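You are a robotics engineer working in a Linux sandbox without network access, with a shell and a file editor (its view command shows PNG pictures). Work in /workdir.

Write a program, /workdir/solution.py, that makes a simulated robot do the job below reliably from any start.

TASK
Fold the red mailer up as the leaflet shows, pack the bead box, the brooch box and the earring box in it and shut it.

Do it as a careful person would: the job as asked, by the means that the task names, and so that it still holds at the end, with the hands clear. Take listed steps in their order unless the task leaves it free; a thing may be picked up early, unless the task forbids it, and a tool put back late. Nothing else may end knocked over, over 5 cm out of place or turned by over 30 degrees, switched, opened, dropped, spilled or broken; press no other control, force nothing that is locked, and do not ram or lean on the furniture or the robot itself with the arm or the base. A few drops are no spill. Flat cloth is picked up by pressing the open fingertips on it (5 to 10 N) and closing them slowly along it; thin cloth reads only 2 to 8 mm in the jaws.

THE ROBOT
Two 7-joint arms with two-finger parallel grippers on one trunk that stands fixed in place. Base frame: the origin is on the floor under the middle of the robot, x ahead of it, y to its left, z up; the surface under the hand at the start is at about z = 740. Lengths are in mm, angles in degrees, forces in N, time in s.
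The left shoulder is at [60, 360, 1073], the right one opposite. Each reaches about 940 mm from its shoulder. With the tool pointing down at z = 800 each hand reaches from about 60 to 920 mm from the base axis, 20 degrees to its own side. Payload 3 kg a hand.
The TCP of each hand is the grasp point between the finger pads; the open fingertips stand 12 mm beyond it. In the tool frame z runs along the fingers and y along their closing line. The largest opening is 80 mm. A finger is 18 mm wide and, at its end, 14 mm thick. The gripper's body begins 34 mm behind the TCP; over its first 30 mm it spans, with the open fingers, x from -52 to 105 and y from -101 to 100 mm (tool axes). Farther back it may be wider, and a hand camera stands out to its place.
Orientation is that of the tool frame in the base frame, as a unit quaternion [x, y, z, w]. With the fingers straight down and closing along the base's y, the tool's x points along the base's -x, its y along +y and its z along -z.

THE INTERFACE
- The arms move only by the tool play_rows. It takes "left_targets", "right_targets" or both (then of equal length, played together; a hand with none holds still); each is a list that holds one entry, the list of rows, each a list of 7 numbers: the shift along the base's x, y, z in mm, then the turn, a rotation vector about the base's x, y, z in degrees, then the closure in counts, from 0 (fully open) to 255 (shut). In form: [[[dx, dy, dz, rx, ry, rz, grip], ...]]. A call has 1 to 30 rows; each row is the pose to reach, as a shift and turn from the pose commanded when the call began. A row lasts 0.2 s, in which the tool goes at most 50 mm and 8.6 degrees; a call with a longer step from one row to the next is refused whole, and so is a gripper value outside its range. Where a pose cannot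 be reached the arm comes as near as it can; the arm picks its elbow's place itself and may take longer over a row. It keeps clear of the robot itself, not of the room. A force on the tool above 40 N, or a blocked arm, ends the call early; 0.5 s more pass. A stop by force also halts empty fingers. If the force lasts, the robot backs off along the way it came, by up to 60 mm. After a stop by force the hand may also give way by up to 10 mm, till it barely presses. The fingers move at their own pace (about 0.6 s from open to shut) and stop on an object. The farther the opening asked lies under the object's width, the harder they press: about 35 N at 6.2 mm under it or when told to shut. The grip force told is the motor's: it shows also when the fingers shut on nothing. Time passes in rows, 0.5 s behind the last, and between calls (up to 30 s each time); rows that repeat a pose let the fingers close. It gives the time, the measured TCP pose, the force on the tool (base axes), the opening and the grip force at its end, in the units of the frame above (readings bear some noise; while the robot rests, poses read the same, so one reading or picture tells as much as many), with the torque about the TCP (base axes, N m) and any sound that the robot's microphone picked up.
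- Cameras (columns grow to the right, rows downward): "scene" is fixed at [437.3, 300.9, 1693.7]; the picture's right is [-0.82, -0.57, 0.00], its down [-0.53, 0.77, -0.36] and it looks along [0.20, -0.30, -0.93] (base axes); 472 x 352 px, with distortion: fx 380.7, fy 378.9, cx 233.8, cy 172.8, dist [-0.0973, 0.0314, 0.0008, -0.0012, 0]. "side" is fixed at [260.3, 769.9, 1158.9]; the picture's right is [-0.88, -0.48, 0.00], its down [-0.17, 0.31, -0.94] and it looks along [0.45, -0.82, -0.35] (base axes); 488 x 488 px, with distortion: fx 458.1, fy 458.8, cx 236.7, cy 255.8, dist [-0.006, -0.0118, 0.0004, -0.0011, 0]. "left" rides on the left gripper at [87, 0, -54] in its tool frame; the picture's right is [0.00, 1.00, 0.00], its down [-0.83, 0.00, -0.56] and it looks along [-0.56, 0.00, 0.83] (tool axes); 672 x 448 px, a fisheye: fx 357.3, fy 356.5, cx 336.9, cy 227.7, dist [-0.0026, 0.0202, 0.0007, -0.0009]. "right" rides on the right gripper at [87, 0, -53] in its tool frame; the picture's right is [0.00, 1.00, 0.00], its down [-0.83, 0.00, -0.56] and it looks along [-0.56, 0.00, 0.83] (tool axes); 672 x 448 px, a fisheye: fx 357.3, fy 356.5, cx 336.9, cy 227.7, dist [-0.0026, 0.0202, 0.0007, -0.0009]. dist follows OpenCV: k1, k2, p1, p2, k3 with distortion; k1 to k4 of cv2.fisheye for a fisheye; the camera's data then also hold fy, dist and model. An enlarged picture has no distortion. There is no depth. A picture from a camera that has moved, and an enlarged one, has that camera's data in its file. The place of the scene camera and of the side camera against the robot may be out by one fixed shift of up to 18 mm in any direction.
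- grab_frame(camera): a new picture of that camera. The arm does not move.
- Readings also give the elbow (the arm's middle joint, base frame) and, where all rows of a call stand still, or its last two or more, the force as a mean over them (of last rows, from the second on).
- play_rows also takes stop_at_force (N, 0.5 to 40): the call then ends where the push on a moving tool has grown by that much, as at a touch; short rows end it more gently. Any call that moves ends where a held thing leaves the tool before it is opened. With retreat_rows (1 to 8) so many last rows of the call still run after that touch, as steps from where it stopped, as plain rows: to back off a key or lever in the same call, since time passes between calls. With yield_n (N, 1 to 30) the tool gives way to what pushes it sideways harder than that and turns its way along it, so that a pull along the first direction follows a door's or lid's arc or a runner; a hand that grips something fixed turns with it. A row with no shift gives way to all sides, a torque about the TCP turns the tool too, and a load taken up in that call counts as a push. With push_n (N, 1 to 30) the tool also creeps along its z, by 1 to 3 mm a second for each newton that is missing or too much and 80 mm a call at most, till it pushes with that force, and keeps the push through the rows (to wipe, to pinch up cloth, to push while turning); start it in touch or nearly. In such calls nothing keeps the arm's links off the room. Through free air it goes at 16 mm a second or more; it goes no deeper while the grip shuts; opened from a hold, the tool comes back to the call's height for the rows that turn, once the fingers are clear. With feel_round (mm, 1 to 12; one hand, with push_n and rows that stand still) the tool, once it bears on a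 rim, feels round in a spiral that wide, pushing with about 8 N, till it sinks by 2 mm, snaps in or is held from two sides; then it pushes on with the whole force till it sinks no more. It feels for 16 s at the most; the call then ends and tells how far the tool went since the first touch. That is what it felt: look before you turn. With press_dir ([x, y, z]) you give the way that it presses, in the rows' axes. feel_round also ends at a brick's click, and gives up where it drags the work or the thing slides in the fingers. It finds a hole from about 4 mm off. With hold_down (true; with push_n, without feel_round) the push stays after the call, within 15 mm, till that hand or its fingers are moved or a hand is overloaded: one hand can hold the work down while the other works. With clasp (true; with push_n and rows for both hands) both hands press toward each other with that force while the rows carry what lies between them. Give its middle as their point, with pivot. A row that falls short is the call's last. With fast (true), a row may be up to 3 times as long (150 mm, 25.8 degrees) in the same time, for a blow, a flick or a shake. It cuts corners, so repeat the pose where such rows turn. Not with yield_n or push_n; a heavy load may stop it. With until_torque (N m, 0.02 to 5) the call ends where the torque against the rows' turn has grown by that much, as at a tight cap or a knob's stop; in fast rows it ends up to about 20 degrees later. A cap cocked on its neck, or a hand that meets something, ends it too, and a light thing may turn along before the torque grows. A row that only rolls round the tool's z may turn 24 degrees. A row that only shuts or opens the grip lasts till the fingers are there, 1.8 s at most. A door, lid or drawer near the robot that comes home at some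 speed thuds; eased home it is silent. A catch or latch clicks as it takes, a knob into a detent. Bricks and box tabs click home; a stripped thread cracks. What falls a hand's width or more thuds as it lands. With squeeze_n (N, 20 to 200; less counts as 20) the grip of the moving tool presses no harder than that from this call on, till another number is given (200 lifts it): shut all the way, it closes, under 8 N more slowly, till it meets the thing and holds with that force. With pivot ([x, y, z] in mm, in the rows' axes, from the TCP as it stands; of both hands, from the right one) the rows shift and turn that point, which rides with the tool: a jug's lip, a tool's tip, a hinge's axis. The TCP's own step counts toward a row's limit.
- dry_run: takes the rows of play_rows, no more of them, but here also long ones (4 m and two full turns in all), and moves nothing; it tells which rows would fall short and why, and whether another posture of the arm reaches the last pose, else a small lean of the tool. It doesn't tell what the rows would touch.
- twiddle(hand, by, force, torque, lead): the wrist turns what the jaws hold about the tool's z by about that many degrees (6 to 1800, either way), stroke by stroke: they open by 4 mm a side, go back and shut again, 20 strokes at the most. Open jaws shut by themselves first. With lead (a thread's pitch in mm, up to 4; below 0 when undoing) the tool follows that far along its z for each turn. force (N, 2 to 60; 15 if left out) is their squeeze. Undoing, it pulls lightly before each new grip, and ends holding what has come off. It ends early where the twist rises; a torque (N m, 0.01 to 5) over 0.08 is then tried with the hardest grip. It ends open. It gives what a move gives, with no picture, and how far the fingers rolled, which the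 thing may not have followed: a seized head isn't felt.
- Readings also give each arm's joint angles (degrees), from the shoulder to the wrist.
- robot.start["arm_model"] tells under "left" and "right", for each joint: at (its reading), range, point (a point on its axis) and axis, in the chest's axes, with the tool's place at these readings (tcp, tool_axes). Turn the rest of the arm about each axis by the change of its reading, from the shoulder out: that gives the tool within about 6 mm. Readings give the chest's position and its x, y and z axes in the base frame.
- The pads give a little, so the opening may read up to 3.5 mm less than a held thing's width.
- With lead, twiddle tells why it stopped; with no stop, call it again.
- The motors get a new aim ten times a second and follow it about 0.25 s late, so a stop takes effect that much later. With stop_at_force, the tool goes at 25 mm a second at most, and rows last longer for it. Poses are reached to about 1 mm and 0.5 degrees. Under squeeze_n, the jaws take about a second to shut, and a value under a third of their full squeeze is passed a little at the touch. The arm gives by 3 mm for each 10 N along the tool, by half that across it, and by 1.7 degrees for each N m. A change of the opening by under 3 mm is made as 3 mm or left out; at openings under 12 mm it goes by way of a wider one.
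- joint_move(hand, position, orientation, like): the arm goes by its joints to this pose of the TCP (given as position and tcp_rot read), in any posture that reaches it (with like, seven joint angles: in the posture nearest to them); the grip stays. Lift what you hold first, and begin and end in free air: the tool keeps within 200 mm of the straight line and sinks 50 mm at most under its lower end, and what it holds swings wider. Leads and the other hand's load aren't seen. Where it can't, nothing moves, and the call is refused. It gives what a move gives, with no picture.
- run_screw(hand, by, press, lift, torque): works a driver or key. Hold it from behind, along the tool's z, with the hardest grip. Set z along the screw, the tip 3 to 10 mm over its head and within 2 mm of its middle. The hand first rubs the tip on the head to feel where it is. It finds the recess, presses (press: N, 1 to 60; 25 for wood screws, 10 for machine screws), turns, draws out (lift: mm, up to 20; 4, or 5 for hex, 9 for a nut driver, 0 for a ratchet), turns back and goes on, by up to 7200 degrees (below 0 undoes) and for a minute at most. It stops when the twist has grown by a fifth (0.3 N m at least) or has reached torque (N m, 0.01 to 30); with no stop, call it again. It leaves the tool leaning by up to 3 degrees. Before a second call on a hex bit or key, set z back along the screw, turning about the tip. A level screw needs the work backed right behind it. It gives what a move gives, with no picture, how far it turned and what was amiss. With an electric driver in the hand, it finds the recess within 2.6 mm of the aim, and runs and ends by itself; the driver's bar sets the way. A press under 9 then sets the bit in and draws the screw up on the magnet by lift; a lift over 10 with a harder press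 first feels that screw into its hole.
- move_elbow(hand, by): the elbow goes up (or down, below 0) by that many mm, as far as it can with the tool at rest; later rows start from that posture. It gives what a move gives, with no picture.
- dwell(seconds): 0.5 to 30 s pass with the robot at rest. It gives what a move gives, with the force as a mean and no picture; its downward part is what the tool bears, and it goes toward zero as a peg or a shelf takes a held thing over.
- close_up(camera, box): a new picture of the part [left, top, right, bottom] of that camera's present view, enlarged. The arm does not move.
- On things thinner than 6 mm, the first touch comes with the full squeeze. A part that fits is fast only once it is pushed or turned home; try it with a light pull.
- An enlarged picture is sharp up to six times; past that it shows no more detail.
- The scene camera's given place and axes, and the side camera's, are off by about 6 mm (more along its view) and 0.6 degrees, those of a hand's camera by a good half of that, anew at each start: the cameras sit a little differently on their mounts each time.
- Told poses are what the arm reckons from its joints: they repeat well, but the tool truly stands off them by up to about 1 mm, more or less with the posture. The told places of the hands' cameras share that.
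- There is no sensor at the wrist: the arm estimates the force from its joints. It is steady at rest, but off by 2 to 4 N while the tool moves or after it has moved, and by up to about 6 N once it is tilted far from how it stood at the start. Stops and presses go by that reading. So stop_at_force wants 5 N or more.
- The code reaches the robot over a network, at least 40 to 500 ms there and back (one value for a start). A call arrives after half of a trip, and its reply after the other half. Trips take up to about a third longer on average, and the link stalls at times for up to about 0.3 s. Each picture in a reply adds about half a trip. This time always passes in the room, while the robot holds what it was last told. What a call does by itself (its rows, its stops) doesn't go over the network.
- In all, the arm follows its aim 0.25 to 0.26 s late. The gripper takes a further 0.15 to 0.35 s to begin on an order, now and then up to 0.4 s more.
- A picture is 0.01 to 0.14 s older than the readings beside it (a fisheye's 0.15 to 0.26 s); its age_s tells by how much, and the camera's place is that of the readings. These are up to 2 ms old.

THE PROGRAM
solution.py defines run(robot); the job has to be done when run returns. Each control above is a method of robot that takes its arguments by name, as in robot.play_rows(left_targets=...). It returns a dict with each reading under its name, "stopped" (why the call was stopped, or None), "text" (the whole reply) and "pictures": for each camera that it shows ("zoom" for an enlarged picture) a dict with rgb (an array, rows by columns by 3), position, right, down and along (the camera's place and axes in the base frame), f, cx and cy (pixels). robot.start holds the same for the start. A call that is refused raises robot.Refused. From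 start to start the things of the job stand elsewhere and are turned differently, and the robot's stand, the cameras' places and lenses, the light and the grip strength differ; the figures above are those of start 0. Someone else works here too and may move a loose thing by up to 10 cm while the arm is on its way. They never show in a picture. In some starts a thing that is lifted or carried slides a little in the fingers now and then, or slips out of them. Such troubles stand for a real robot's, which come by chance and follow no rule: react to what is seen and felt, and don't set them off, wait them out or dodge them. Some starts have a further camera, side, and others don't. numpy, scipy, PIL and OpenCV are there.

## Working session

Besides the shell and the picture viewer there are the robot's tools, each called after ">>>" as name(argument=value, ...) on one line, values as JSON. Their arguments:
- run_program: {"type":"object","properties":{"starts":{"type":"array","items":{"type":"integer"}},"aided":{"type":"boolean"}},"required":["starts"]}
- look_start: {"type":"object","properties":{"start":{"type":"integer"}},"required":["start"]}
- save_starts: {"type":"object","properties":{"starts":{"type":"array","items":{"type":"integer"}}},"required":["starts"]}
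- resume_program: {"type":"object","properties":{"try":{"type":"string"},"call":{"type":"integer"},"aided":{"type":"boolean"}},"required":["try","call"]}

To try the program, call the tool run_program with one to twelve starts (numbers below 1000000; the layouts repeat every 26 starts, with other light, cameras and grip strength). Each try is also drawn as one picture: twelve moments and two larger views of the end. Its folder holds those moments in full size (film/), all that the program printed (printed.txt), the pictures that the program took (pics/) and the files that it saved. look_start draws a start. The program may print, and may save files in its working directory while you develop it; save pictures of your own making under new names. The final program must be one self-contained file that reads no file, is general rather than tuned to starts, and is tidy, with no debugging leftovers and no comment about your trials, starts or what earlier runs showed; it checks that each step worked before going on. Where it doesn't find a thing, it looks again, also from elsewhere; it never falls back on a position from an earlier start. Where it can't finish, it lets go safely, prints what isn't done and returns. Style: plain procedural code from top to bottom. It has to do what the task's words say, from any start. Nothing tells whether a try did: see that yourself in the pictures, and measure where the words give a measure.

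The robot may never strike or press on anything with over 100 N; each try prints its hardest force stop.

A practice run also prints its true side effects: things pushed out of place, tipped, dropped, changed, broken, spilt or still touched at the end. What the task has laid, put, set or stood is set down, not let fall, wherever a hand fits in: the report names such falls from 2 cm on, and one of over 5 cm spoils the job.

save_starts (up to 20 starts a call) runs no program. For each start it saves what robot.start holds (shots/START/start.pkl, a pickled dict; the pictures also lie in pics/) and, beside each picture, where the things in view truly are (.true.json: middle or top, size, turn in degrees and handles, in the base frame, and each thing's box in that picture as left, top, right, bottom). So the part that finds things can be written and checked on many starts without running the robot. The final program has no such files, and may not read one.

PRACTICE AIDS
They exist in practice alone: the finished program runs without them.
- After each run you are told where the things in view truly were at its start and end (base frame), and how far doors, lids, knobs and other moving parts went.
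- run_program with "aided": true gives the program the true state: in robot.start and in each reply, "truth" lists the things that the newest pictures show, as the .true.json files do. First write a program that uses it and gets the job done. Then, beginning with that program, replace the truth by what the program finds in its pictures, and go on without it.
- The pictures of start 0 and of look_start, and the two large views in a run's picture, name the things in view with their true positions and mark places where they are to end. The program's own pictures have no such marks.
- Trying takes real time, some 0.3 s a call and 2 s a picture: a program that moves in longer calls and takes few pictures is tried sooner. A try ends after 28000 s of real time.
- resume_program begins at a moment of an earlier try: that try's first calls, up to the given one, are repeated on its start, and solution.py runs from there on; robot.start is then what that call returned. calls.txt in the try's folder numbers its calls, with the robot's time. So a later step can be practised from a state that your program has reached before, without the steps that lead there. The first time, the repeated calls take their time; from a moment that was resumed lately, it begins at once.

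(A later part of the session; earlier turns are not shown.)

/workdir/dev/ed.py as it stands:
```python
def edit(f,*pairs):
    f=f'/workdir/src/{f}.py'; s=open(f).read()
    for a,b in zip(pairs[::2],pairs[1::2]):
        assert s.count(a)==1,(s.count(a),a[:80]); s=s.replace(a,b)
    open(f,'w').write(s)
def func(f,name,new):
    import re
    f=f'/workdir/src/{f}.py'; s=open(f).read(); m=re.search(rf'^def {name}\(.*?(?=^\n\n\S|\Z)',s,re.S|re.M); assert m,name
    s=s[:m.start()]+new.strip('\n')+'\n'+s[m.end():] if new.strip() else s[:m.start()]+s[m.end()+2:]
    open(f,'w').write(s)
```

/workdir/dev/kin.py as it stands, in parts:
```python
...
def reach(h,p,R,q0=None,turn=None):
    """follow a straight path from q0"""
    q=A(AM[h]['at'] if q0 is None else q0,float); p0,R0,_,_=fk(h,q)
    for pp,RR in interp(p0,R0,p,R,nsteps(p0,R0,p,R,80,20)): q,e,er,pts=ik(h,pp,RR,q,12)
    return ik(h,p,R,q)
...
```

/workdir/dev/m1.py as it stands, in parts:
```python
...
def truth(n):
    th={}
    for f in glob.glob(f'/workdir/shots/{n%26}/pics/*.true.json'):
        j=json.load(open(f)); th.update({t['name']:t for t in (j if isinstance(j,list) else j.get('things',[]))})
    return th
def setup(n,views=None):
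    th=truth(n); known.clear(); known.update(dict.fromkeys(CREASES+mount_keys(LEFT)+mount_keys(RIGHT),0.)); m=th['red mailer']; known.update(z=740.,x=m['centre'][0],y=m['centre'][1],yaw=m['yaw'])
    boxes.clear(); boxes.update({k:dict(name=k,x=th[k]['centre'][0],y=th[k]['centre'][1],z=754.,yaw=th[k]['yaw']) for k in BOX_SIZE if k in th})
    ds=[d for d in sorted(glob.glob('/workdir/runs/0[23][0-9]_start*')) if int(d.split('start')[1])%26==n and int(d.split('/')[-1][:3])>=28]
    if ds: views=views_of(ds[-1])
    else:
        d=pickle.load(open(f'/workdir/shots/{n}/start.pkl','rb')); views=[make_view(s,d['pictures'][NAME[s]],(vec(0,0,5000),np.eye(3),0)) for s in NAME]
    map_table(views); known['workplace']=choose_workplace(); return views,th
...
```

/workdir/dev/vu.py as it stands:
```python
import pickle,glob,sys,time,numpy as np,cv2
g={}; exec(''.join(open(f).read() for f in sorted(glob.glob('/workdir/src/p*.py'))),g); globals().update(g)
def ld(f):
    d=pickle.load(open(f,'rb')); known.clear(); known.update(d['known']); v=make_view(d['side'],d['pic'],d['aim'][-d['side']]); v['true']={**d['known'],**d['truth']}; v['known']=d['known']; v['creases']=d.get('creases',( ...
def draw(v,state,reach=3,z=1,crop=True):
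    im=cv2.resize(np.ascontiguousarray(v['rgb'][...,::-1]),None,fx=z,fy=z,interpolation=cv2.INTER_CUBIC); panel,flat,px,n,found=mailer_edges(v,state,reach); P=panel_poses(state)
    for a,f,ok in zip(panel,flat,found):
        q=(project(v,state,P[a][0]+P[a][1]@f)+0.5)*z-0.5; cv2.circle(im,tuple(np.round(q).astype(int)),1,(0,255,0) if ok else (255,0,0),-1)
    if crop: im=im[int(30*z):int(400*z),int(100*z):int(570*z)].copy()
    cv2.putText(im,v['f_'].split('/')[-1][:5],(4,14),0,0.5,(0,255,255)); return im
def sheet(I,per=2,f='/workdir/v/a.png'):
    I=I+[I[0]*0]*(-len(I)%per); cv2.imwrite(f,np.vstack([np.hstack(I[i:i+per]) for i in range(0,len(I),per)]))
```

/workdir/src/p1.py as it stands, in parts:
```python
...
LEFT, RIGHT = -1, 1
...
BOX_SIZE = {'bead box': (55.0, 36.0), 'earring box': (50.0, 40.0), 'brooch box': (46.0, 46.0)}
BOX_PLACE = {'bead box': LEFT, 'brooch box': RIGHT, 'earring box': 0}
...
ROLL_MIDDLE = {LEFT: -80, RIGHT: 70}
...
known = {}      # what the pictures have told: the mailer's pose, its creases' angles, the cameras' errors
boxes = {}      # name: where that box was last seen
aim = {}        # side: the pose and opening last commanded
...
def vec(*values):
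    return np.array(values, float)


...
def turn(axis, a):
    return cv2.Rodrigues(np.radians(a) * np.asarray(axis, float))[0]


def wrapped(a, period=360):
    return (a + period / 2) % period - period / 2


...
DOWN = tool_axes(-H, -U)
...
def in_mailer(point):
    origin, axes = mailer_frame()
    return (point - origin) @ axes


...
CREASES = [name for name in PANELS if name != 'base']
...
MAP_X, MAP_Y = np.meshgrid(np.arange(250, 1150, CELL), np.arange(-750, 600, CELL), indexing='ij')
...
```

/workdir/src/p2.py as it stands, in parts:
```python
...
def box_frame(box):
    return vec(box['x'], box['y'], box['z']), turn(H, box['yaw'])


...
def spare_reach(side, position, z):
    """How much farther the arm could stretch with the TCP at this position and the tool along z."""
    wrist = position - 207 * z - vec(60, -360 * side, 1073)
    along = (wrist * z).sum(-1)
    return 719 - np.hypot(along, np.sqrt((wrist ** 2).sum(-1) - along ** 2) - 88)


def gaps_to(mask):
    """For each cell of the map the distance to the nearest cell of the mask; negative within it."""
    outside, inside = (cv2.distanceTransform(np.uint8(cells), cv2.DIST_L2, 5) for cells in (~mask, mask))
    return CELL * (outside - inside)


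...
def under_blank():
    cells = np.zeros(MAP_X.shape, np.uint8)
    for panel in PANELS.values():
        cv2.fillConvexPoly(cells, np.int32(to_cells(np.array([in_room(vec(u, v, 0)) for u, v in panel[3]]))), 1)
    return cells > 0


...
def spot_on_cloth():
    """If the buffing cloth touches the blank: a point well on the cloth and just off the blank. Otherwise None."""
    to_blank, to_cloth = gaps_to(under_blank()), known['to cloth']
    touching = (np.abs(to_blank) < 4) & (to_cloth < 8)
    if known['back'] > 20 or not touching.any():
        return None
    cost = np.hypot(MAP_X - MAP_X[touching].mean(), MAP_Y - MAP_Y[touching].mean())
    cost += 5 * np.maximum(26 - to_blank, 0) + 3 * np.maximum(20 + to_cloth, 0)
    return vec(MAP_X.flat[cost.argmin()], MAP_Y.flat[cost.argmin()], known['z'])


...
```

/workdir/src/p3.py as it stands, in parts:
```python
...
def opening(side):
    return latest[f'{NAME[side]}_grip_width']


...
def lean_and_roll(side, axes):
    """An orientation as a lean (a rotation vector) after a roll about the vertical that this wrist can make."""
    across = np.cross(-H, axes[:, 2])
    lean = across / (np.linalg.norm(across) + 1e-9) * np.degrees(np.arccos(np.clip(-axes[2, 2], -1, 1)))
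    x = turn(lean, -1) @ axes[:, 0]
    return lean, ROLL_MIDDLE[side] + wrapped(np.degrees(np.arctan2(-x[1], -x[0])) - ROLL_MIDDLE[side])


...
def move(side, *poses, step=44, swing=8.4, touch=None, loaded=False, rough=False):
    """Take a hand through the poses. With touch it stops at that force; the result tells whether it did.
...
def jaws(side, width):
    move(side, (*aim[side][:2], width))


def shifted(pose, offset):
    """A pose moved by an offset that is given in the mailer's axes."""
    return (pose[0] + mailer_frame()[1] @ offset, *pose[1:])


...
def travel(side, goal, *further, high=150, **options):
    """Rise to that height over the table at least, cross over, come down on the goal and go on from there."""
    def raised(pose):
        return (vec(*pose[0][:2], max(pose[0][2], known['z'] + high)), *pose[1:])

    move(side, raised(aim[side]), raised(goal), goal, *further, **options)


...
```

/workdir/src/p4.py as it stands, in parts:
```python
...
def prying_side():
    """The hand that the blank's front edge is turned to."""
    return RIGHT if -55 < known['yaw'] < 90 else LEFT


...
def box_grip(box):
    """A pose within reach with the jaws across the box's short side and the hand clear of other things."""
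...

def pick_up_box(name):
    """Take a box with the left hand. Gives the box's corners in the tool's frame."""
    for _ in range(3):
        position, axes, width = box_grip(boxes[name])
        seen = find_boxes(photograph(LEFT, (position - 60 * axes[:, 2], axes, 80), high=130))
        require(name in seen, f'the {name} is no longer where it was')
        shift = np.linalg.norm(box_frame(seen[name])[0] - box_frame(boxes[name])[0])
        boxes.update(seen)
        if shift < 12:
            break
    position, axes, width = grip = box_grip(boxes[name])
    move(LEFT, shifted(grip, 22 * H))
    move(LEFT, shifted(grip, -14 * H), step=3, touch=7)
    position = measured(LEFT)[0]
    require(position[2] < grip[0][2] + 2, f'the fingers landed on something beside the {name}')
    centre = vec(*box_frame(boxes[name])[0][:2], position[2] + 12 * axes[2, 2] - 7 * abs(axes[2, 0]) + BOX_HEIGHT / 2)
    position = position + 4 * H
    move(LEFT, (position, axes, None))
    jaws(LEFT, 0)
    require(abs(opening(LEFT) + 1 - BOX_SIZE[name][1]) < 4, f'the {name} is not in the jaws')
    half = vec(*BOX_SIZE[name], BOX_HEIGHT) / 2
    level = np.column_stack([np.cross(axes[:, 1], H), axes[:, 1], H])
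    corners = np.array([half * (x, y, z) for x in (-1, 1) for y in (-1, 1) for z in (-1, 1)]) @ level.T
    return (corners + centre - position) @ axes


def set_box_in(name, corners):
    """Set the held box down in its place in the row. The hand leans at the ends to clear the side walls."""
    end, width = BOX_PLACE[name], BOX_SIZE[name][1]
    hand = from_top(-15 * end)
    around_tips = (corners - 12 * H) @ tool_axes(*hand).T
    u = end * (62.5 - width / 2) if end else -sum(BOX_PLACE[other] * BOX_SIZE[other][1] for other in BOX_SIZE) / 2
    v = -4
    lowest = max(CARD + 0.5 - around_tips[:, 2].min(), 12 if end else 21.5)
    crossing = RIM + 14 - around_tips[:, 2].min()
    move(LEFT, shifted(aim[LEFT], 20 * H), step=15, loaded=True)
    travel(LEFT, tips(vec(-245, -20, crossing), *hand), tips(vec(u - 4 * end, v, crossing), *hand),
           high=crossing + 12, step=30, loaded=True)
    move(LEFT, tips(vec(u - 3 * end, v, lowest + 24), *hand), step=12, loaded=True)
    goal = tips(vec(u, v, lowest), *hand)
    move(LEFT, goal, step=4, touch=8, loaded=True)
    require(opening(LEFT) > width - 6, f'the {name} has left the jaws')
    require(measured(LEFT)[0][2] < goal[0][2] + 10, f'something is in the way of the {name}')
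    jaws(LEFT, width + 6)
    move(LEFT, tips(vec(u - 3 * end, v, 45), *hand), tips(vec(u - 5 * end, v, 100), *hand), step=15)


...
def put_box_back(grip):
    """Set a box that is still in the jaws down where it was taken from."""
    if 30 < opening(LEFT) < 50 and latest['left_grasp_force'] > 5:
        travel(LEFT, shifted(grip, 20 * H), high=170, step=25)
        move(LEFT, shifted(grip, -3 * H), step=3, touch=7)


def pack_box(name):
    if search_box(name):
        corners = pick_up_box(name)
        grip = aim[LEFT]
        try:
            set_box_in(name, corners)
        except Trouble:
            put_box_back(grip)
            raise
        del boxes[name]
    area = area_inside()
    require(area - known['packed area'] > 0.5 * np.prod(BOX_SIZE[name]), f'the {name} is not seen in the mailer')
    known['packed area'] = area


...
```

```bash
cd /workdir/dev; cat loc.py; cat b1.py; cat ed.py; ls; ls ../runs | tail -12; ls ../shots
```

```text
"""the final-style program on the local stand-in, with truth in place of pictures"""
import sim,sys,pickle,re,numpy as np,time
g={}; exec(''.join(open(f'/workdir/src/{f}.py').read() for f in('p1','p2','p3','p4')),g); globals().update(g)
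def tname(n): return 'red mailer '+{'front':'front wall','back':'back wall','tuck':'tuck flap'}.get(n,re.sub(r'(left|right) wall$',r'\1 outer wall',n).replace(' wing',' lid wing'))
exec('AB={'+open('/workdir/dev/w0.py').read().split('AB={')[1].split('DEV={')[0])
R={}; REC=[]; STAGE=['']
def truth(): return {t['name']:t for t in R['r'].reply()['truth']}
def state(tag):
    T=truth(); m=T['red mailer']; print(f"{tag} t{latest['clock']:.0f} M{np.round(in_mailer(m['centre'])).astype(int).tolist()} y{m['yaw']:.0f} "+' '.join(f"{AB[n]}={T[tname(n)]['now']:.0f}" for n in CREASES if abs(T[tname(n)]['now'])>3.5),flush=True)
def sync():
    T=truth(); m=T['red mailer']; known.update(x=m['centre'][0],y=m['centre'][1],yaw=m['yaw'],**{n:T[tname(n)]['now'] for n in CREASES})
def photograph(side,pose,high=150): travel(side,pose,pose,pose,high=high,rough=True); aim[side]=(*measured(side),80)
def look(side,*names,**k): g['view_mailer'](side); state('  look '+','.join(names)); sync()
def find_boxes(v):
    r=R['r']; o={}
    for i,n in enumerate(R['boxes']):
        b=r.d.body(f'box{i}'); p=b.xpos*1000; M=b.xmat.reshape(3,3)
        if np.abs(in_mailer(p)[:2]).max()>95: o[n]=dict(name=n,x=p[0],y=p[1],z=p[2]+5,yaw=np.degrees(np.arctan2(M[1,0],M[0,0])))
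    return o
def area_inside():
    photograph(LEFT, tips(vec(-20, -15, 165), *from_top(-10), 80), high=170); print('  ',[np.round(in_mailer(R['r'].d.body(f'box{i}').xpos*1000),1).tolist() for i in range(len(R['boxes']))]); return 2000*(3-len(find_boxes(0)))
g.update(photograph=photograph,look=look,look_afresh=sync,find_boxes=find_boxes,area_inside=area_inside)
class Rob(sim.Robot):
    def reply(s,*a):
        r=sim.Robot.reply(s,*a); r.setdefault('left_grasp_force',30); return r
    def play_rows(s,stop_at_force=None,**k):
        if stop_at_force:
            key=next(iter(k)); h=key[:-8]; rows=np.array(k[key][0]); f0=s.force(h); prev=np.zeros(7)
            for i,row in enumerate(rows):
                d=row-prev; d[6]=row[6]; prev=row; r=sim.Robot.play_rows(s,**{key:[[d]]})
                if np.linalg.norm(s.force(h)-f0)>stop_at_force:
                    s.cmd[h]=(s.d.body(h).xpos*1000,s.cmd[h][1]); s.aim(h,*s.cmd[h]); s.run(0.2); return s.reply(f'stopped in row {i+1} touch')
            return r
        r=sim.Robot.play_rows(s,**k)
        if r['text']!='clock': print('   !',sys._getframe(2).f_code.co_name,sys._getframe(3).f_code.co_name,r['text'].replace('\n',' ')[:200])
        return r
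at0=g['as_targets']
def as_targets(side,rows):
    f=sys._getframe(2); names=[]
    while f: names.append(f.f_code.co_name); f=f.f_back
    for p,a,w in rows: REC.append((STAGE[0],[n for n in names if n not in('travel','photograph','jaws')][0],side,in_mailer(p),mailer_frame()[1].T@a,in_mailer(aim[-side][0]),mailer_frame()[1].T@aim[-side][1]))
    return at0(side,rows)
g['as_targets']=as_targets
def setup(c,yaw,work,bx=(),ik=True):
    R['boxes']=[b[0] for b in bx]; R['r']=r=Rob(c,yaw,ik=ik,boxes=[(b[1],b[2],BOX_SIZE[b[0]]) for b in bx]); begin(r); sync(); known.update(workplace=vec(*work),maps=(np.full(MAP_X.shape,200,np.float32),)*2); boxes.update(find_boxes(0))
    move(RIGHT,(vec(400,-560,1050),DOWN,80)); move(LEFT,(vec(470,330,1070),DOWN,80)); return r
def do(code):
    STAGE[0]=code; print(code,flush=True)
    try: exec(code,g)
    except g['Trouble'] as t: print('TROUBLE',t)
STEPS=['start_folding()','stand_ends_up(RIGHT)','stand_ends_up(LEFT)','build_side_wall(RIGHT)','build_side_wall(LEFT)',"pack_box('bead box')","pack_box('earring box')","pack_box('brooch box')",'prepare_lid()','shut_mailer()']
def keep(f): pickle.dump((R['r'].state(),dict(known),dict(aim),dict(boxes)),open(f,'wb'))
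def back(f):
    x,k,a,b=pickle.load(open(f,'rb')); R['r'].restore(x); known.update(k); aim.update(a); boxes.clear(); boxes.update(b); latest.update(R['r'].start)
BX=[('bead box',(564,173),173),('brooch box',(580,250),168),('earring box',(596,326),164)]
if __name__=='__main__':
    r=setup((593,-130),-87,(570,-180,-95),BX); a,b=map(int,sys.argv[1:3])
    if a: back(f'st{a}.pkl')
    for i in range(a,b): do(STEPS[i]); keep(f'st{i+1}.pkl')
    if a==0 and b==10: pickle.dump(REC,open('rec2.pkl','wb'))
from vu import *
import kin
for f in sorted(glob.glob('/workdir/runs/030_start50/v03*_boxes.pkl'))[:4]:
    v=ld(f); b=find_boxes(v); boxes.clear(); boxes.update(b); a=v['aim'][LEFT]
    print(f[-16:], 'aim',a[0].round(),a[1][:,2].round(2),'spare',spare_reach(LEFT,a[0],a[1][:,2]).round(), 'roll',lean_and_roll(LEFT,a[1]))
    p,ax,w=box_grip(b['earring box']); print('  grip',p.round(),ax[:,2].round(2),lean_and_roll(LEFT,ax),[spare_reach(LEFT,p+o,ax[:,2]).round() for o in(0,22*H,-60*ax[:,2])])
    for o in (-60*ax[:,2],22*H,0):
        q,e,er,pts=kin.reach('left',p+o,ax); print('   ik',q.round(),round(e),round(er))
print(known['x'],known['y'],known['yaw'])
import json
for n in range(26):
    d=pickle.load(open(f'/workdir/shots/{n}/start.pkl','rb')); print(n,np.round(d['chest position'],1),np.round(d['chest axes'][0],3),end=' | ')
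print(kin.AM['left'])
def edit(f,*pairs):
    f=f'/workdir/src/{f}.py'; s=open(f).read()
    for a,b in zip(pairs[::2],pairs[1::2]):
        assert s.count(a)==1,(s.count(a),a[:80]); s=s.replace(a,b)
    open(f,'w').write(s)
def func(f,name,new):
    import re
    f=f'/workdir/src/{f}.py'; s=open(f).read(); m=re.search(rf'^def {name}\(.*?(?=^\n\n\S|\Z)',s,re.S|re.M); assert m,name
    s=s[:m.start()]+new.strip('\n')+'\n'+s[m.end():] if new.strip() else s[:m.start()]+s[m.end()+2:]
    open(f,'w').write(s)
A.pkl
B.pkl
b1.py
bik.py
d1.py
d2.py
d3.out
d3.py
d4.py
e1.py
e10.py
e11.py
e12.py
e2.py
e3.py
e4.py
e5.py
e6.py
e7.py
e8.py
e9.py
ed.py
env.py
go.sh
kin.py
l1.py
l10.py
l11.py
l2.py
l3.py
l4.py
l4b.py
l5.py
l6.py
l7.py
l8.py
l9.py
last.sh
lib0.py
lib1.py
loc.out
loc.py
m1.py
mir.py
mk.py
mk.sh
rec.pkl
rec.py
rec2.pkl
s1.py
s2.py
s3.py
scan.pkl
scan.py
scan2.py
sim.py
st1.pkl
st10.pkl
st2.pkl
st3.pkl
st4.pkl
st5.pkl
st6.pkl
st7.pkl
st8.pkl
st9.pkl
st_failed.pkl
st_shut.pkl
t.py
t1.py
t2.py
t3.py
t4.py
t5.py
t6.py
top.py
top2.py
u1.py
u1_good026.py
vt.py
vt1.py
vt10.py
vt11.py
vt2.py
vt3.py
vt4.py
vt5.py
vt6.py
vt7.py
vt8.py
vt9.py
vu.py
vu1.py
vu2.py
vu3.py
w0.py
w1.py
w2.py
w3.py
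028_start10
028_start12
028_start13
028_start18
028_start21
028_start25
029_start10
029_start9
030_start27
030_start35
030_start36
030_start50
0
1
10
11
12
13
14
15
16
17
18
19
2
20
21
22
23
24
25
3
4
5
6
7
8
9
```

```bash
cd /workdir/dev; cat vu.py | head -40; cat > m2.py <<'E'
from m1 import *
for n in range(26):
    views,th=setup(n); tb=gaps_to(under_blank()); tc=known['to cloth']
    edge=np.abs(tb)<4
    cl=[t for k,t in th.items() if 'cloth' in k]
    print(n,len(views),'yaw %.0f'%known['yaw'],'min to cloth at edge %.0f'%tc[edge].min(),'cells<0:',int((tc[tb<4]<0).sum()),'cells<4',int((tc[edge]<4).sum()),[(np.round(c['centre']).tolist(),c.get('size'),c.get('yaw')) for c in cl], np.round([known['x'],known['y']]))
E
python m2.py
```

```text
import pickle,glob,sys,time,numpy as np,cv2
g={}; exec(''.join(open(f).read() for f in sorted(glob.glob('/workdir/src/p*.py'))),g); globals().update(g)
def ld(f):
    d=pickle.load(open(f,'rb')); known.clear(); known.update(d['known']); v=make_view(d['side'],d['pic'],d['aim'][-d['side']]); v['true']={**d['known'],**d['truth']}; v['known']=d['known']; v['creases']=d.get('creases',()); v['f_']=f; v['aim']=d['aim']; v['T']=d['T']; return v
def draw(v,state,reach=3,z=1,crop=True):
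    im=cv2.resize(np.ascontiguousarray(v['rgb'][...,::-1]),None,fx=z,fy=z,interpolation=cv2.INTER_CUBIC); panel,flat,px,n,found=mailer_edges(v,state,reach); P=panel_poses(state)
    for a,f,ok in zip(panel,flat,found):
        q=(project(v,state,P[a][0]+P[a][1]@f)+0.5)*z-0.5; cv2.circle(im,tuple(np.round(q).astype(int)),1,(0,255,0) if ok else (255,0,0),-1)
    if crop: im=im[int(30*z):int(400*z),int(100*z):int(570*z)].copy()
    cv2.putText(im,v['f_'].split('/')[-1][:5],(4,14),0,0.5,(0,255,255)); return im
def sheet(I,per=2,f='/workdir/v/a.png'):
    I=I+[I[0]*0]*(-len(I)%per); cv2.imwrite(f,np.vstack([np.hstack(I[i:i+per]) for i in range(0,len(I),per)]))
0 2 yaw -78 min to cloth at edge 111 cells<0: 0 cells<4 0 [] [ 597. -166.]
1 7 yaw -139 min to cloth at edge -39 cells<0: 250 cells<4 63 [] [ 610. -168.]
2 2 yaw -133 min to cloth at edge 3 cells<0: 0 cells<4 5 [] [ 618. -208.]
3 2 yaw -70 min to cloth at edge 100 cells<0: 0 cells<4 0 [] [ 574. -182.]
4 2 yaw -107 min to cloth at edge 70 cells<0: 0 cells<4 0 [] [ 599. -128.]
5 2 yaw -131 min to cloth at edge -16 cells<0: 60 cells<4 32 [] [ 635. -174.]
6 2 yaw -83 min to cloth at edge 99 cells<0: 0 cells<4 0 [] [ 558. -170.]
7 2 yaw -87 min to cloth at edge 49 cells<0: 0 cells<4 0 [] [ 633. -189.]
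8 2 yaw -119 min to cloth at edge 74 cells<0: 0 cells<4 0 [] [ 631. -169.]
9 7 yaw -87 min to cloth at edge 62 cells<0: 0 cells<4 0 [] [ 593. -130.]
10 7 yaw -35 min to cloth at edge 7 cells<0: 0 cells<4 0 [] [ 616. -138.]
11 2 yaw -75 min to cloth at edge 84 cells<0: 0 cells<4 0 [] [ 614. -186.]
12 7 yaw -82 min to cloth at edge 82 cells<0: 0 cells<4 0 [] [ 620. -257.]
13 7 yaw -121 min to cloth at edge 49 cells<0: 0 cells<4 0 [] [ 679. -242.]
14 2 yaw -104 min to cloth at edge 22 cells<0: 0 cells<4 0 [] [ 622. -246.]
15 2 yaw -79 min to cloth at edge 176 cells<0: 0 cells<4 0 [] [ 539. -205.]
16 2 yaw -103 min to cloth at edge 116 cells<0: 0 cells<4 0 [] [ 541. -120.]
17 2 yaw -109 min to cloth at edge 4 cells<0: 0 cells<4 0 [] [ 633. -197.]
18 7 yaw -127 min to cloth at edge 6 cells<0: 0 cells<4 0 [([635.0, -406.0, 757.0], None, None)] [ 509. -101.]
19 2 yaw -120 min to cloth at edge 99 cells<0: 0 cells<4 0 [] [ 600. -183.]
20 2 yaw -83 min to cloth at edge 48 cells<0: 0 cells<4 0 [] [ 578. -208.]
21 7 yaw -107 min to cloth at edge 10 cells<0: 0 cells<4 0 [] [ 652. -262.]
22 2 yaw -125 min to cloth at edge 62 cells<0: 0 cells<4 0 [] [ 600. -195.]
23 2 yaw -100 min to cloth at edge 24 cells<0: 0 cells<4 0 [] [ 585. -268.]
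24 7 yaw -129 min to cloth at edge 29 cells<0: 0 cells<4 0 [] [ 682. -206.]
25 7 yaw -134 min to cloth at edge -4 cells<0: 17 cells<4 33 [] [ 627. -218.]
```

```bash
cd /workdir/dev; cat > /tmp/a.py <<'E'
import cv2,numpy as np,glob
I=[]
for n in (1,5,8,25,2,17):
    f=glob.glob(f'/workdir/shots/{n}/pics/*scene.png')[0]; im=cv2.imread(f); im=cv2.resize(im[60:330,90:450],None,fx=1.7,fy=1.7,interpolation=cv2.INTER_CUBIC); cv2.putText(im,str(n),(4,20),0,0.7,(0,255,255),2); I.append(im)
cv2.imwrite('/workdir/v/a.png',np.vstack([np.hstack(I[:3]),np.hstack(I[3:])]))
E
python /tmp/a.py
```

```text
(no output)
```

View /workdir/v/a.png

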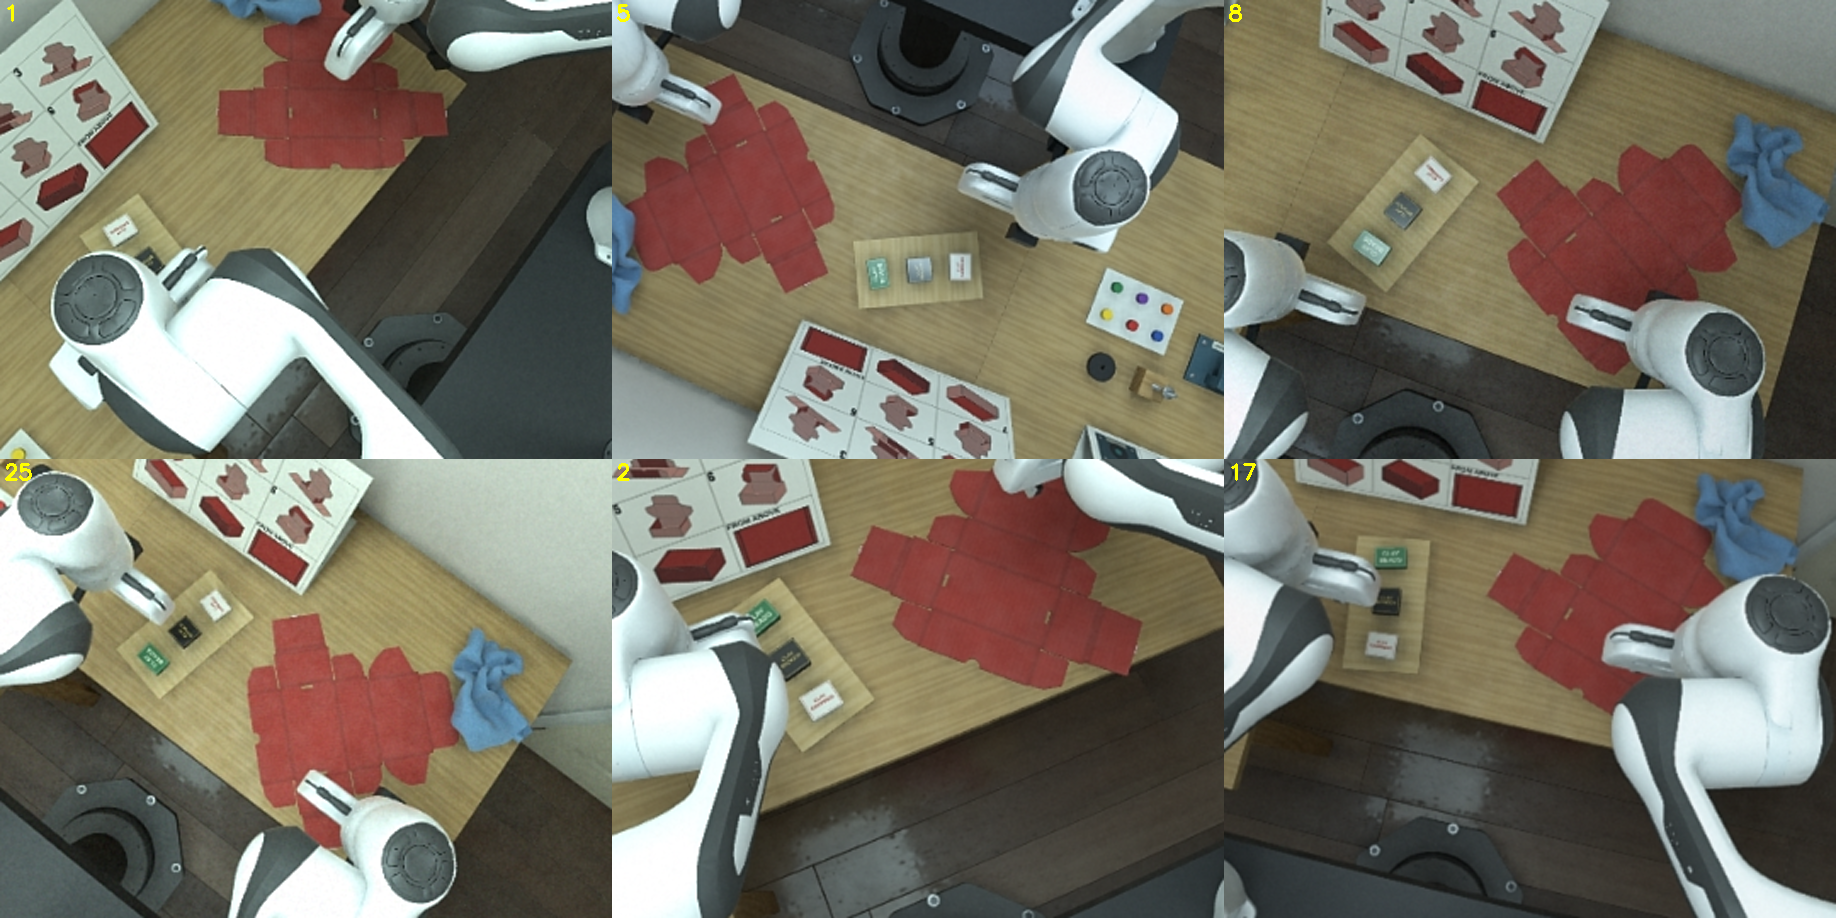

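```bash
cd /workdir/dev; cat kin.py | head -50; cat > e13.py <<'E'
from ed import *
edit('p2',"(to_cloth < 8)\n    if known['back'] > 20 or not touching.any():","(to_cloth < 0)\n    if known['back'] > 20 or prying_side() == RIGHT or not touching.any():")
E
python e13.py; cat > b2.py <<'E'
from m1 import *
import kin
for n in range(26):
    th=truth(n); known.clear(); known.update(dict.fromkeys(CREASES,0.)); known.update(z=740.,x=565,y=-185,yaw=-95)
    boxes.clear(); boxes.update({k:dict(name=k,x=th[k]['centre'][0],y=th[k]['centre'][1],z=754.,yaw=th[k]['yaw']) for k in BOX_SIZE if k in th})
    o=f'{n:2d}'
    for k in list(BOX_PLACE):
        if k not in boxes: o+=f' | {k[:2]} unseen'; continue
        p,ax,w=box_grip(boxes[k]); sp=[int(spare_reach(LEFT,p+d,ax[:,2])) for d in (0,22*H,-60*ax[:,2])]
        lean,roll=lean_and_roll(LEFT,ax)
        o+=f" | {k[:2]} ({p[0]:.0f},{p[1]:.0f}) roll{roll:.0f} pitch{np.degrees(np.arcsin(-ax[2,0])):.0f} sway{np.degrees(np.arcsin(ax[2,1])):.0f} sp{sp}"
        del boxes[k]
    print(o)
E
python b2.py
```

```text
from lib0 import *
_S=pickle.load(open('/workdir/shots/0/start.pkl','rb')); AM=_S['arm_model']; CH=A([0,0,1073.])
def _rod(a,t):
    K=A([[0,-a[2],a[1]],[a[2],0,-a[0]],[-a[1],a[0],0]]); return np.eye(3)+np.sin(t)*K+(1-np.cos(t))*K@K
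def fk(h,q):
    m=AM[h]; R=np.eye(3); t=CH.copy(); pts=[];ax=[]
    for i in range(7):
        a=unit(m['axis'][i]); p=A(m['point'][i]); pts.append(R@p+t); ax.append(R@a)
        Ri=_rod(a,np.radians(q[i]-m['at'][i])); t=t+R@(p-Ri@p); R=R@Ri
    return R@A(m['tcp'])+t,R@A(m['tool_axes']).T,A(pts),A(ax)
def ik(h,p,R,q0=None,it=60):
    m=AM[h]; lim=A(m['range']); q=A(m['at'] if q0 is None else q0,float).copy(); mid=lim.mean(1); half=(lim[:,1]-lim[:,0])/2
    for k in range(it):
        p1,R1,pts,ax=fk(h,q)
        e=np.r_[(p-p1)/300,Rot.from_matrix(R@R1.T).as_rotvec()]
        J=np.vstack([np.cross(ax,p1-pts).T/300,ax.T])
        n=np.linalg.norm(e); e=e*min(1,0.3/(n+1e-9))
        Ji=J.T@np.linalg.inv(J@J.T+1e-3*np.eye(6))
        s=(q-mid)/half; g=-0.15*s**7-0.01*s*A([1,0,1,0,1,0,0])
        dq=Ji@e+(np.eye(7)-Ji@J)@g*(k<it-8)
        q=np.clip(q+np.degrees(dq),lim[:,0]+2,lim[:,1]-2)
        if n<1e-3 and k>6: break
    p1,R1,pts,ax=fk(h,q)
    return q,np.linalg.norm(p-p1),np.degrees(Rot.from_matrix(R@R1.T).magnitude()),pts
def reach(h,p,R,q0=None,turn=None):
    """follow a straight path from q0"""
    q=A(AM[h]['at'] if q0 is None else q0,float); p0,R0,_,_=fk(h,q)
    for pp,RR in interp(p0,R0,p,R,nsteps(p0,R0,p,R,80,20)): q,e,er,pts=ik(h,pp,RR,q,12)
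    return ik(h,p,R,q)
def show(tag,h,p,R,q0=None):
    q,e,er,pts=reach(h,p,R,q0)
    print(f"{tag:22s}{h[0]} q{np.round(q).astype(int).tolist()} err {e:.0f}/{er:.0f} elbow{np.round(pts[3]).astype(int).tolist()} wrist{np.round(pts[5]).astype(int).tolist()}")
    return q
if __name__=='__main__':
    p,R,pts,ax=fk('right',[-1.6,63.7,30.4,72.3,-15.6,85.0,-154.3]); print(p,Rot.from_matrix(R).as_quat(),pts[3])
    show('t','right',p,R,[10,20,4,110,0,56,-100])
    def pose(pos,az,tilt,cam_up=True):
        d=A([np.cos(np.radians(az)),np.sin(np.radians(az)),0]); z=d*np.sin(np.radians(tilt))+A([0,0,-np.cos(np.radians(tilt))])
        return A(pos,float),frame(z,(d+[0,0,1e-3]) if cam_up else -d)
    for pos in([520,-200,790],[620,-250,790]):
      for az in(0,45,90,135,180,-45,-90):
        q=None
        # turn first while upright
        for a in np.linspace(180,az if az<=180 else az,6): q=reach('right',*pose(pos,a,1),q)[0]
        for t in (45,70): q=show(f'{pos[0]} az{az} t{t} camup','right',*pose(pos,az,t),q)
    for pos in([520,-100,790],[620,-170,790]):
      for az in(0,-45,-90,-135):
        q=None
        for a in np.linspace(-180,az,6): q=reach('left',*pose(pos,a,1),q)[0]
        for t in (20,45,70): q=show(f'{pos[0]} az{az} t{t} camup','left',*pose(pos,az,t),q)
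 0 | be (576,173) roll-44 pitch-0 sway0 sp[246, 251, 256] | br (634,225) roll41 pitch-0 sway0 sp[206, 210, 215] | ea (693,276) roll-53 pitch-0 sway0 sp[158, 162, 166]
 1 | be (592,294) roll-95 pitch-0 sway0 sp[259, 263, 268] | br (669,280) roll-10 pitch-0 sway0 sp[182, 186, 191] | ea (746,267) roll75 pitch-0 sway0 sp[106, 109, 113]
 2 | be (713,137) roll-70 pitch-0 sway0 sp[108, 111, 115] | br (638,116) roll15 pitch-0 sway0 sp[169, 173, 177] | ea (563,96) roll-79 pitch-0 sway0 sp[228, 232, 237]
 3 | be (588,165) roll-42 pitch-0 sway0 sp[233, 237, 242] | br (645,218) roll43 pitch-0 sway0 sp[194, 198, 203] | ea (702,272) roll-51 pitch-0 sway0 sp[149, 153, 157]
 4 | be (586,202) roll-86 pitch-0 sway0 sp[246, 250, 255] | br (664,200) roll-1 pitch-0 sway0 sp[172, 176, 180] | ea (742,199) roll-96 pitch-0 sway0 sp[97, 100, 104]
 5 | be (707,108) roll32 pitch-0 sway0 sp[103, 107, 111] | br (671,177) roll-62 pitch-0 sway0 sp[159, 163, 167] | ea (634,246) roll23 pitch-0 sway0 sp[211, 215, 219]
 6 | be (684,224) roll-76 pitch-0 sway0 sp[158, 162, 166] | br (607,211) roll9 pitch-0 sway0 sp[229, 233, 238] | ea (530,199) roll-86 pitch-0 sway0 sp[297, 302, 307]
 7 | be (543,298) roll23 pitch-0 sway0 sp[306, 311, 317] | br (567,224) roll-72 pitch-0 sway0 sp[270, 274, 279] | ea (592,150) roll14 pitch-0 sway0 sp[224, 228, 233]
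 8 | be (544,204) roll75 pitch-0 sway0 sp[286, 290, 296] | br (617,178) roll-20 pitch-0 sway0 sp[210, 214, 219] | ea (691,152) roll66 pitch-0 sway0 sp[133, 136, 141]
 9 | be (564,173) roll-7 pitch-0 sway0 sp[257, 262, 267] | br (580,250) roll-102 pitch-0 sway0 sp[263, 268, 273] | ea (596,326) roll-16 pitch-0 sway0 sp[258, 262, 267]
10 | be (698,197) roll-76 pitch-0 sway0 sp[139, 142, 146] | br (621,184) roll10 pitch-0 sway0 sp[208, 212, 217] | ea (544,171) roll-85 pitch-0 sway0 sp[275, 279, 285]
11 | be (735,225) roll-51 pitch-0 sway0 sp[109, 113, 117] | br (671,181) roll35 pitch-0 sway0 sp[160, 164, 168] | ea (606,137) roll-60 pitch-0 sway0 sp[206, 210, 215]
12 | be (629,38) roll13 pitch-30 sway0 sp[58, 61, 39] | br (614,115) roll-82 pitch-0 sway0 sp[191, 194, 199] | ea (602,192) roll4 pitch-0 sway0 sp[228, 232, 237]
13 | be (842,34) roll-138 pitch-38 sway0 sp[-12, -8, 6] | br (798,102) roll-53 pitch10 sway0 sp[43, 46, 59] | ea (752,163) roll32 pitch-0 sway0 sp[79, 82, 86]
14 | be (590,209) roll53 pitch-0 sway0 sp[244, 248, 253] | br (648,157) roll-42 pitch-0 sway0 sp[175, 178, 183] | ea (706,105) roll43 pitch-0 sway0 sp[103, 107, 110]
15 | be (674,37) roll-19 pitch-0 sway0 sp[104, 107, 111] | br (705,108) roll67 pitch-0 sway0 sp[105, 109, 112] | ea (736,180) roll-28 pitch-0 sway0 sp[98, 102, 105]
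16 | be (716,145) roll-97 pitch-0 sway0 sp[107, 111, 115] | br (640,160) roll-12 pitch-0 sway0 sp[183, 187, 191] | ea (563,176) roll74 pitch-0 sway0 sp[259, 264, 269]
17 | be (683,201) roll-76 pitch-0 sway0 sp[154, 158, 162] | br (606,189) roll9 pitch-0 sway0 sp[224, 228, 232] | ea (529,176) roll-86 pitch-0 sway0 sp[290, 295, 300]
18 | be (732,210) roll44 pitch-0 sway0 sp[109, 113, 116] | br (782,150) roll-51 pitch-0 sway0 sp[47, 50, 53] | ea (828,88) roll35 pitch20 sway0 sp[17, 20, 36]
19 | be (750,87) roll-98 pitch-0 sway0 sp[56, 59, 63] | br (674,105) roll-13 pitch-0 sway0 sp[133, 136, 140] | ea (598,122) roll72 pitch-0 sway0 sp[208, 212, 216]
20 | be (727,42) roll-4 pitch-0 sway0 sp[59, 63, 66] | br (739,119) roll-99 pitch-0 sway0 sp[78, 81, 85] | ea (751,196) roll-13 pitch-0 sway0 sp[88, 91, 95]
21 | be (544,178) roll46 pitch-0 sway0 sp[277, 282, 287] | br (596,119) roll-49 pitch-0 sway0 sp[208, 212, 217] | ea (648,60) roll37 pitch-0 sway0 sp[137, 141, 145]
22 | be (542,91) roll-62 pitch-0 sway0 sp[243, 247, 253] | br (614,121) roll23 pitch-0 sway0 sp[193, 197, 201] | ea (686,151) roll-72 pitch-0 sway0 sp[137, 141, 145]
23 | be (515,139) roll-69 pitch-0 sway0 sp[288, 293, 298] | br (590,162) roll17 pitch-0 sway0 sp[230, 234, 239] | ea (664,184) roll-78 pitch-0 sway0 sp[168, 171, 176]
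24 | be (711,175) roll62 pitch-0 sway0 sp[121, 124, 128] | br (776,132) roll-33 pitch-0 sway0 sp[47, 50, 54] | ea (839,88) roll52 pitch20 sway0 sp[-9, -5, 3]
25 | be (550,104) roll-97 pitch-0 sway0 sp[242, 247, 252] | br (627,88) roll-12 pitch-0 sway0 sp[168, 172, 176] | ea (703,72) roll74 pitch-0 sway0 sp[93, 97, 100]
```

```bash
cd /workdir/dev; cat > e14.py <<'E'
from ed import *
func('p4','box_grip','''
def box_grip(box, across=1):
    """A pose with the jaws across the box's width (1) or length (0), if possible within reach and clear of things."""
    centre, size = box_frame(box)[0], BOX_SIZE[box['name']]
    others = [box_frame(other)[0] for other in boxes.values() if other['name'] != box['name']]
    choices = []
    for roll in box['yaw'] + np.arange(90 * (1 - across), 360, 90 if size[0] == size[1] else 180):
        roll = ROLL_MIDDLE[LEFT] + wrapped(roll - ROLL_MIDDLE[LEFT])
        for pitch in (0, 10, -10, 20, 30):
            axes = turn(H, roll) @ turn(V, pitch) @ DOWN
            position = centre - 9 * axes[:, 2]
            fingers = centre + np.outer((-1, 1), axes[:, 1]) * (size[across] / 2 + 16)
            body = in_mailer(position + vec((0, 101, -50), (0, -101, -50), (100, 0, -50)) @ axes.T)
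            cost = abs(pitch) + 0.08 * abs(roll) + 50 * (abs(roll - ROLL_MIDDLE[LEFT]) > 155)
            cost += 3 * max(0, 25 - spare_reach(LEFT, position, axes[:, 2]))
            cost += sum(3 * max(0, 42 - np.linalg.norm(fingers - other, axis=1).min()) for other in others)
            cost += 100 * np.any((np.abs(body[:, 0]) < 150) & (np.abs(body[:, 1]) < 95))
            choices.append((cost, position, axes))
    _, position, axes = min(choices, key=lambda choice: choice[0])
    return position, axes, size[across] + 16
''')
edit('p4','def pick_up_box(name):','def pick_up_box(name, across=1):',
"position, axes, width = box_grip(boxes[name])\n","position, axes, _ = box_grip(boxes[name], across)\n",
"position, axes, width = grip = box_grip(boxes[name])","_, axes, _ = grip = box_grip(boxes[name], across)",
"BOX_SIZE[name][1]) < 4","BOX_SIZE[name][across]) < 4",
'''def set_box_in(''','''def bring_box_nearer(name):
    """Take a far box by its ends, and stand it on a free spot of the table where it is easy to reach."""
    pick_up_box(name, 0)
    room = np.minimum(known['to things'], known['to edge'])
    cost = np.hypot(MAP_X - 620, MAP_Y - known['y'] - 320) + 10 * np.maximum(55 - room, 0)
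    spot = {'x': MAP_X.flat[cost.argmin()], 'y': MAP_Y.flat[cost.argmin()]}
    position, axes, _ = aim[LEFT]
    goal = (position + box_frame({**boxes[name], **spot})[0] - box_frame(boxes[name])[0], axes, None)
    travel(LEFT, shifted(goal, 10 * H), high=70, step=20, loaded=True)
    move(LEFT, shifted(goal, -12 * H), step=3, touch=7, loaded=True)
    boxes[name].update(spot)
    jaws(LEFT, 76)


def set_box_in(''',
'''        corners = pick_up_box(name)
''','''        position, axes, _ = box_grip(boxes[name])
        if spare_reach(LEFT, position, axes[:, 2]) < 20:
            bring_box_nearer(name)
        corners = pick_up_box(name)
''',"if 30 < opening(LEFT) < 50 and","if 30 < opening(LEFT) < 58 and")
E
python e14.py; sed -i 's/        del boxes\[k\]/        if sp[0]<20:\n            p,ax,w=box_grip(boxes[k],0); lean,roll=lean_and_roll(LEFT,ax); q,e,er,_=kin.reach("left",p,ax); o+=f" RELAY roll{roll:.0f} pitch{np.degrees(np.arcsin(ax[2,0])):.0f} sp{spare_reach(LEFT,p,ax[:,2]):.0f} ik{q.round()} {e:.0f}"\n        del boxes[k]/; s/arcsin(-ax\[2,0\])/arcsin(ax[2,0])/' b2.py; python b2.py | egrep "^(12|13|18|24|19|20)"; grep -A12 "pack_box ('earring" ../runs/030_start50/log.txt | cut -c1-260 | head -30
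```

```text
12 | be (629,38) roll13 pitch30 sway0 sp[58, 61, 39] | br (614,115) roll-82 pitch0 sway0 sp[191, 194, 199] | ea (602,192) roll4 pitch0 sway0 sp[228, 232, 237]
13 | be (843,35) roll-138 pitch30 sway0 sp[-16, -12, 1] RELAY roll-228 pitch30 sp24 ik[ 40.  80. -37.  51.  74.  40. 117.] 0 | br (798,102) roll-53 pitch-10 sway0 sp[43, 46, 59] | ea (752,163) roll32 pitch0 sway0 sp[79, 82, 86]
18 | be (732,210) roll44 pitch0 sway0 sp[109, 113, 116] | br (782,150) roll-51 pitch0 sway0 sp[47, 50, 53] | ea (827,87) roll-145 pitch30 sway0 sp[28, 33, 52]
19 | be (750,87) roll-98 pitch0 sway0 sp[56, 59, 63] | br (674,105) roll-13 pitch0 sway0 sp[133, 136, 140] | ea (598,122) roll72 pitch0 sway0 sp[208, 212, 216]
20 | be (727,42) roll-4 pitch0 sway0 sp[59, 63, 66] | br (739,119) roll-99 pitch0 sway0 sp[78, 81, 85] | ea (751,196) roll-13 pitch0 sway0 sp[88, 91, 95]
24 | be (711,175) roll62 pitch0 sway0 sp[121, 124, 128] | br (776,132) roll-33 pitch0 sway0 sp[47, 50, 54] | ea (838,86) roll-128 pitch30 sway0 sp[-4, 0, 9] RELAY roll-218 pitch20 sp30 ik[ 47.  85. -58.  55.  82.  53. 117.] 0
7 pack_box ('earring box',) c307 t593
  boxes ea:q1.00,-0.1,-0.8,0 br:q1.00,0.2,-0.9,0
  boxes ea:q1.00,0.4,-0.6,0 br:q0.95,0.3,-0.9,0
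  ! c312 t602 pick_up_box<pack_box left hand out of reach, approached as far as the arm can: row 1 (row 1: the arm is stretched; short by 25.0 mm and 0.0 degrees)
  TROUBLE a pose is out of reach
  trouble c312 t602 M-14.0,9.9,-4.5 Lfe=89 Lbe=89 Lo=90 Lt=82 Li=98 Ro=90 Rt=80
  recover
  look lr F,B,lid,tuck c326 t627 M-14.0,9.6,-4.5 
       saw 0.94 err 0.6,0.6,0.2 
  boxes ea:q1.00,-0.6,-1.1,0 br:q0.98,-0.2,-1.3,-0
  boxes ea:q0.97,0.3,-0.6,0 br:q1.00,-0.3,-0.2,-1
  ! c331 t640 pick_up_box<pack_box left hand out of reach, approached as far as the arm can: row 1 (row 1: the arm is stretched; short by 21.0 mm and 0.0 degrees)
  TROUBLE a pose is out of reach
```

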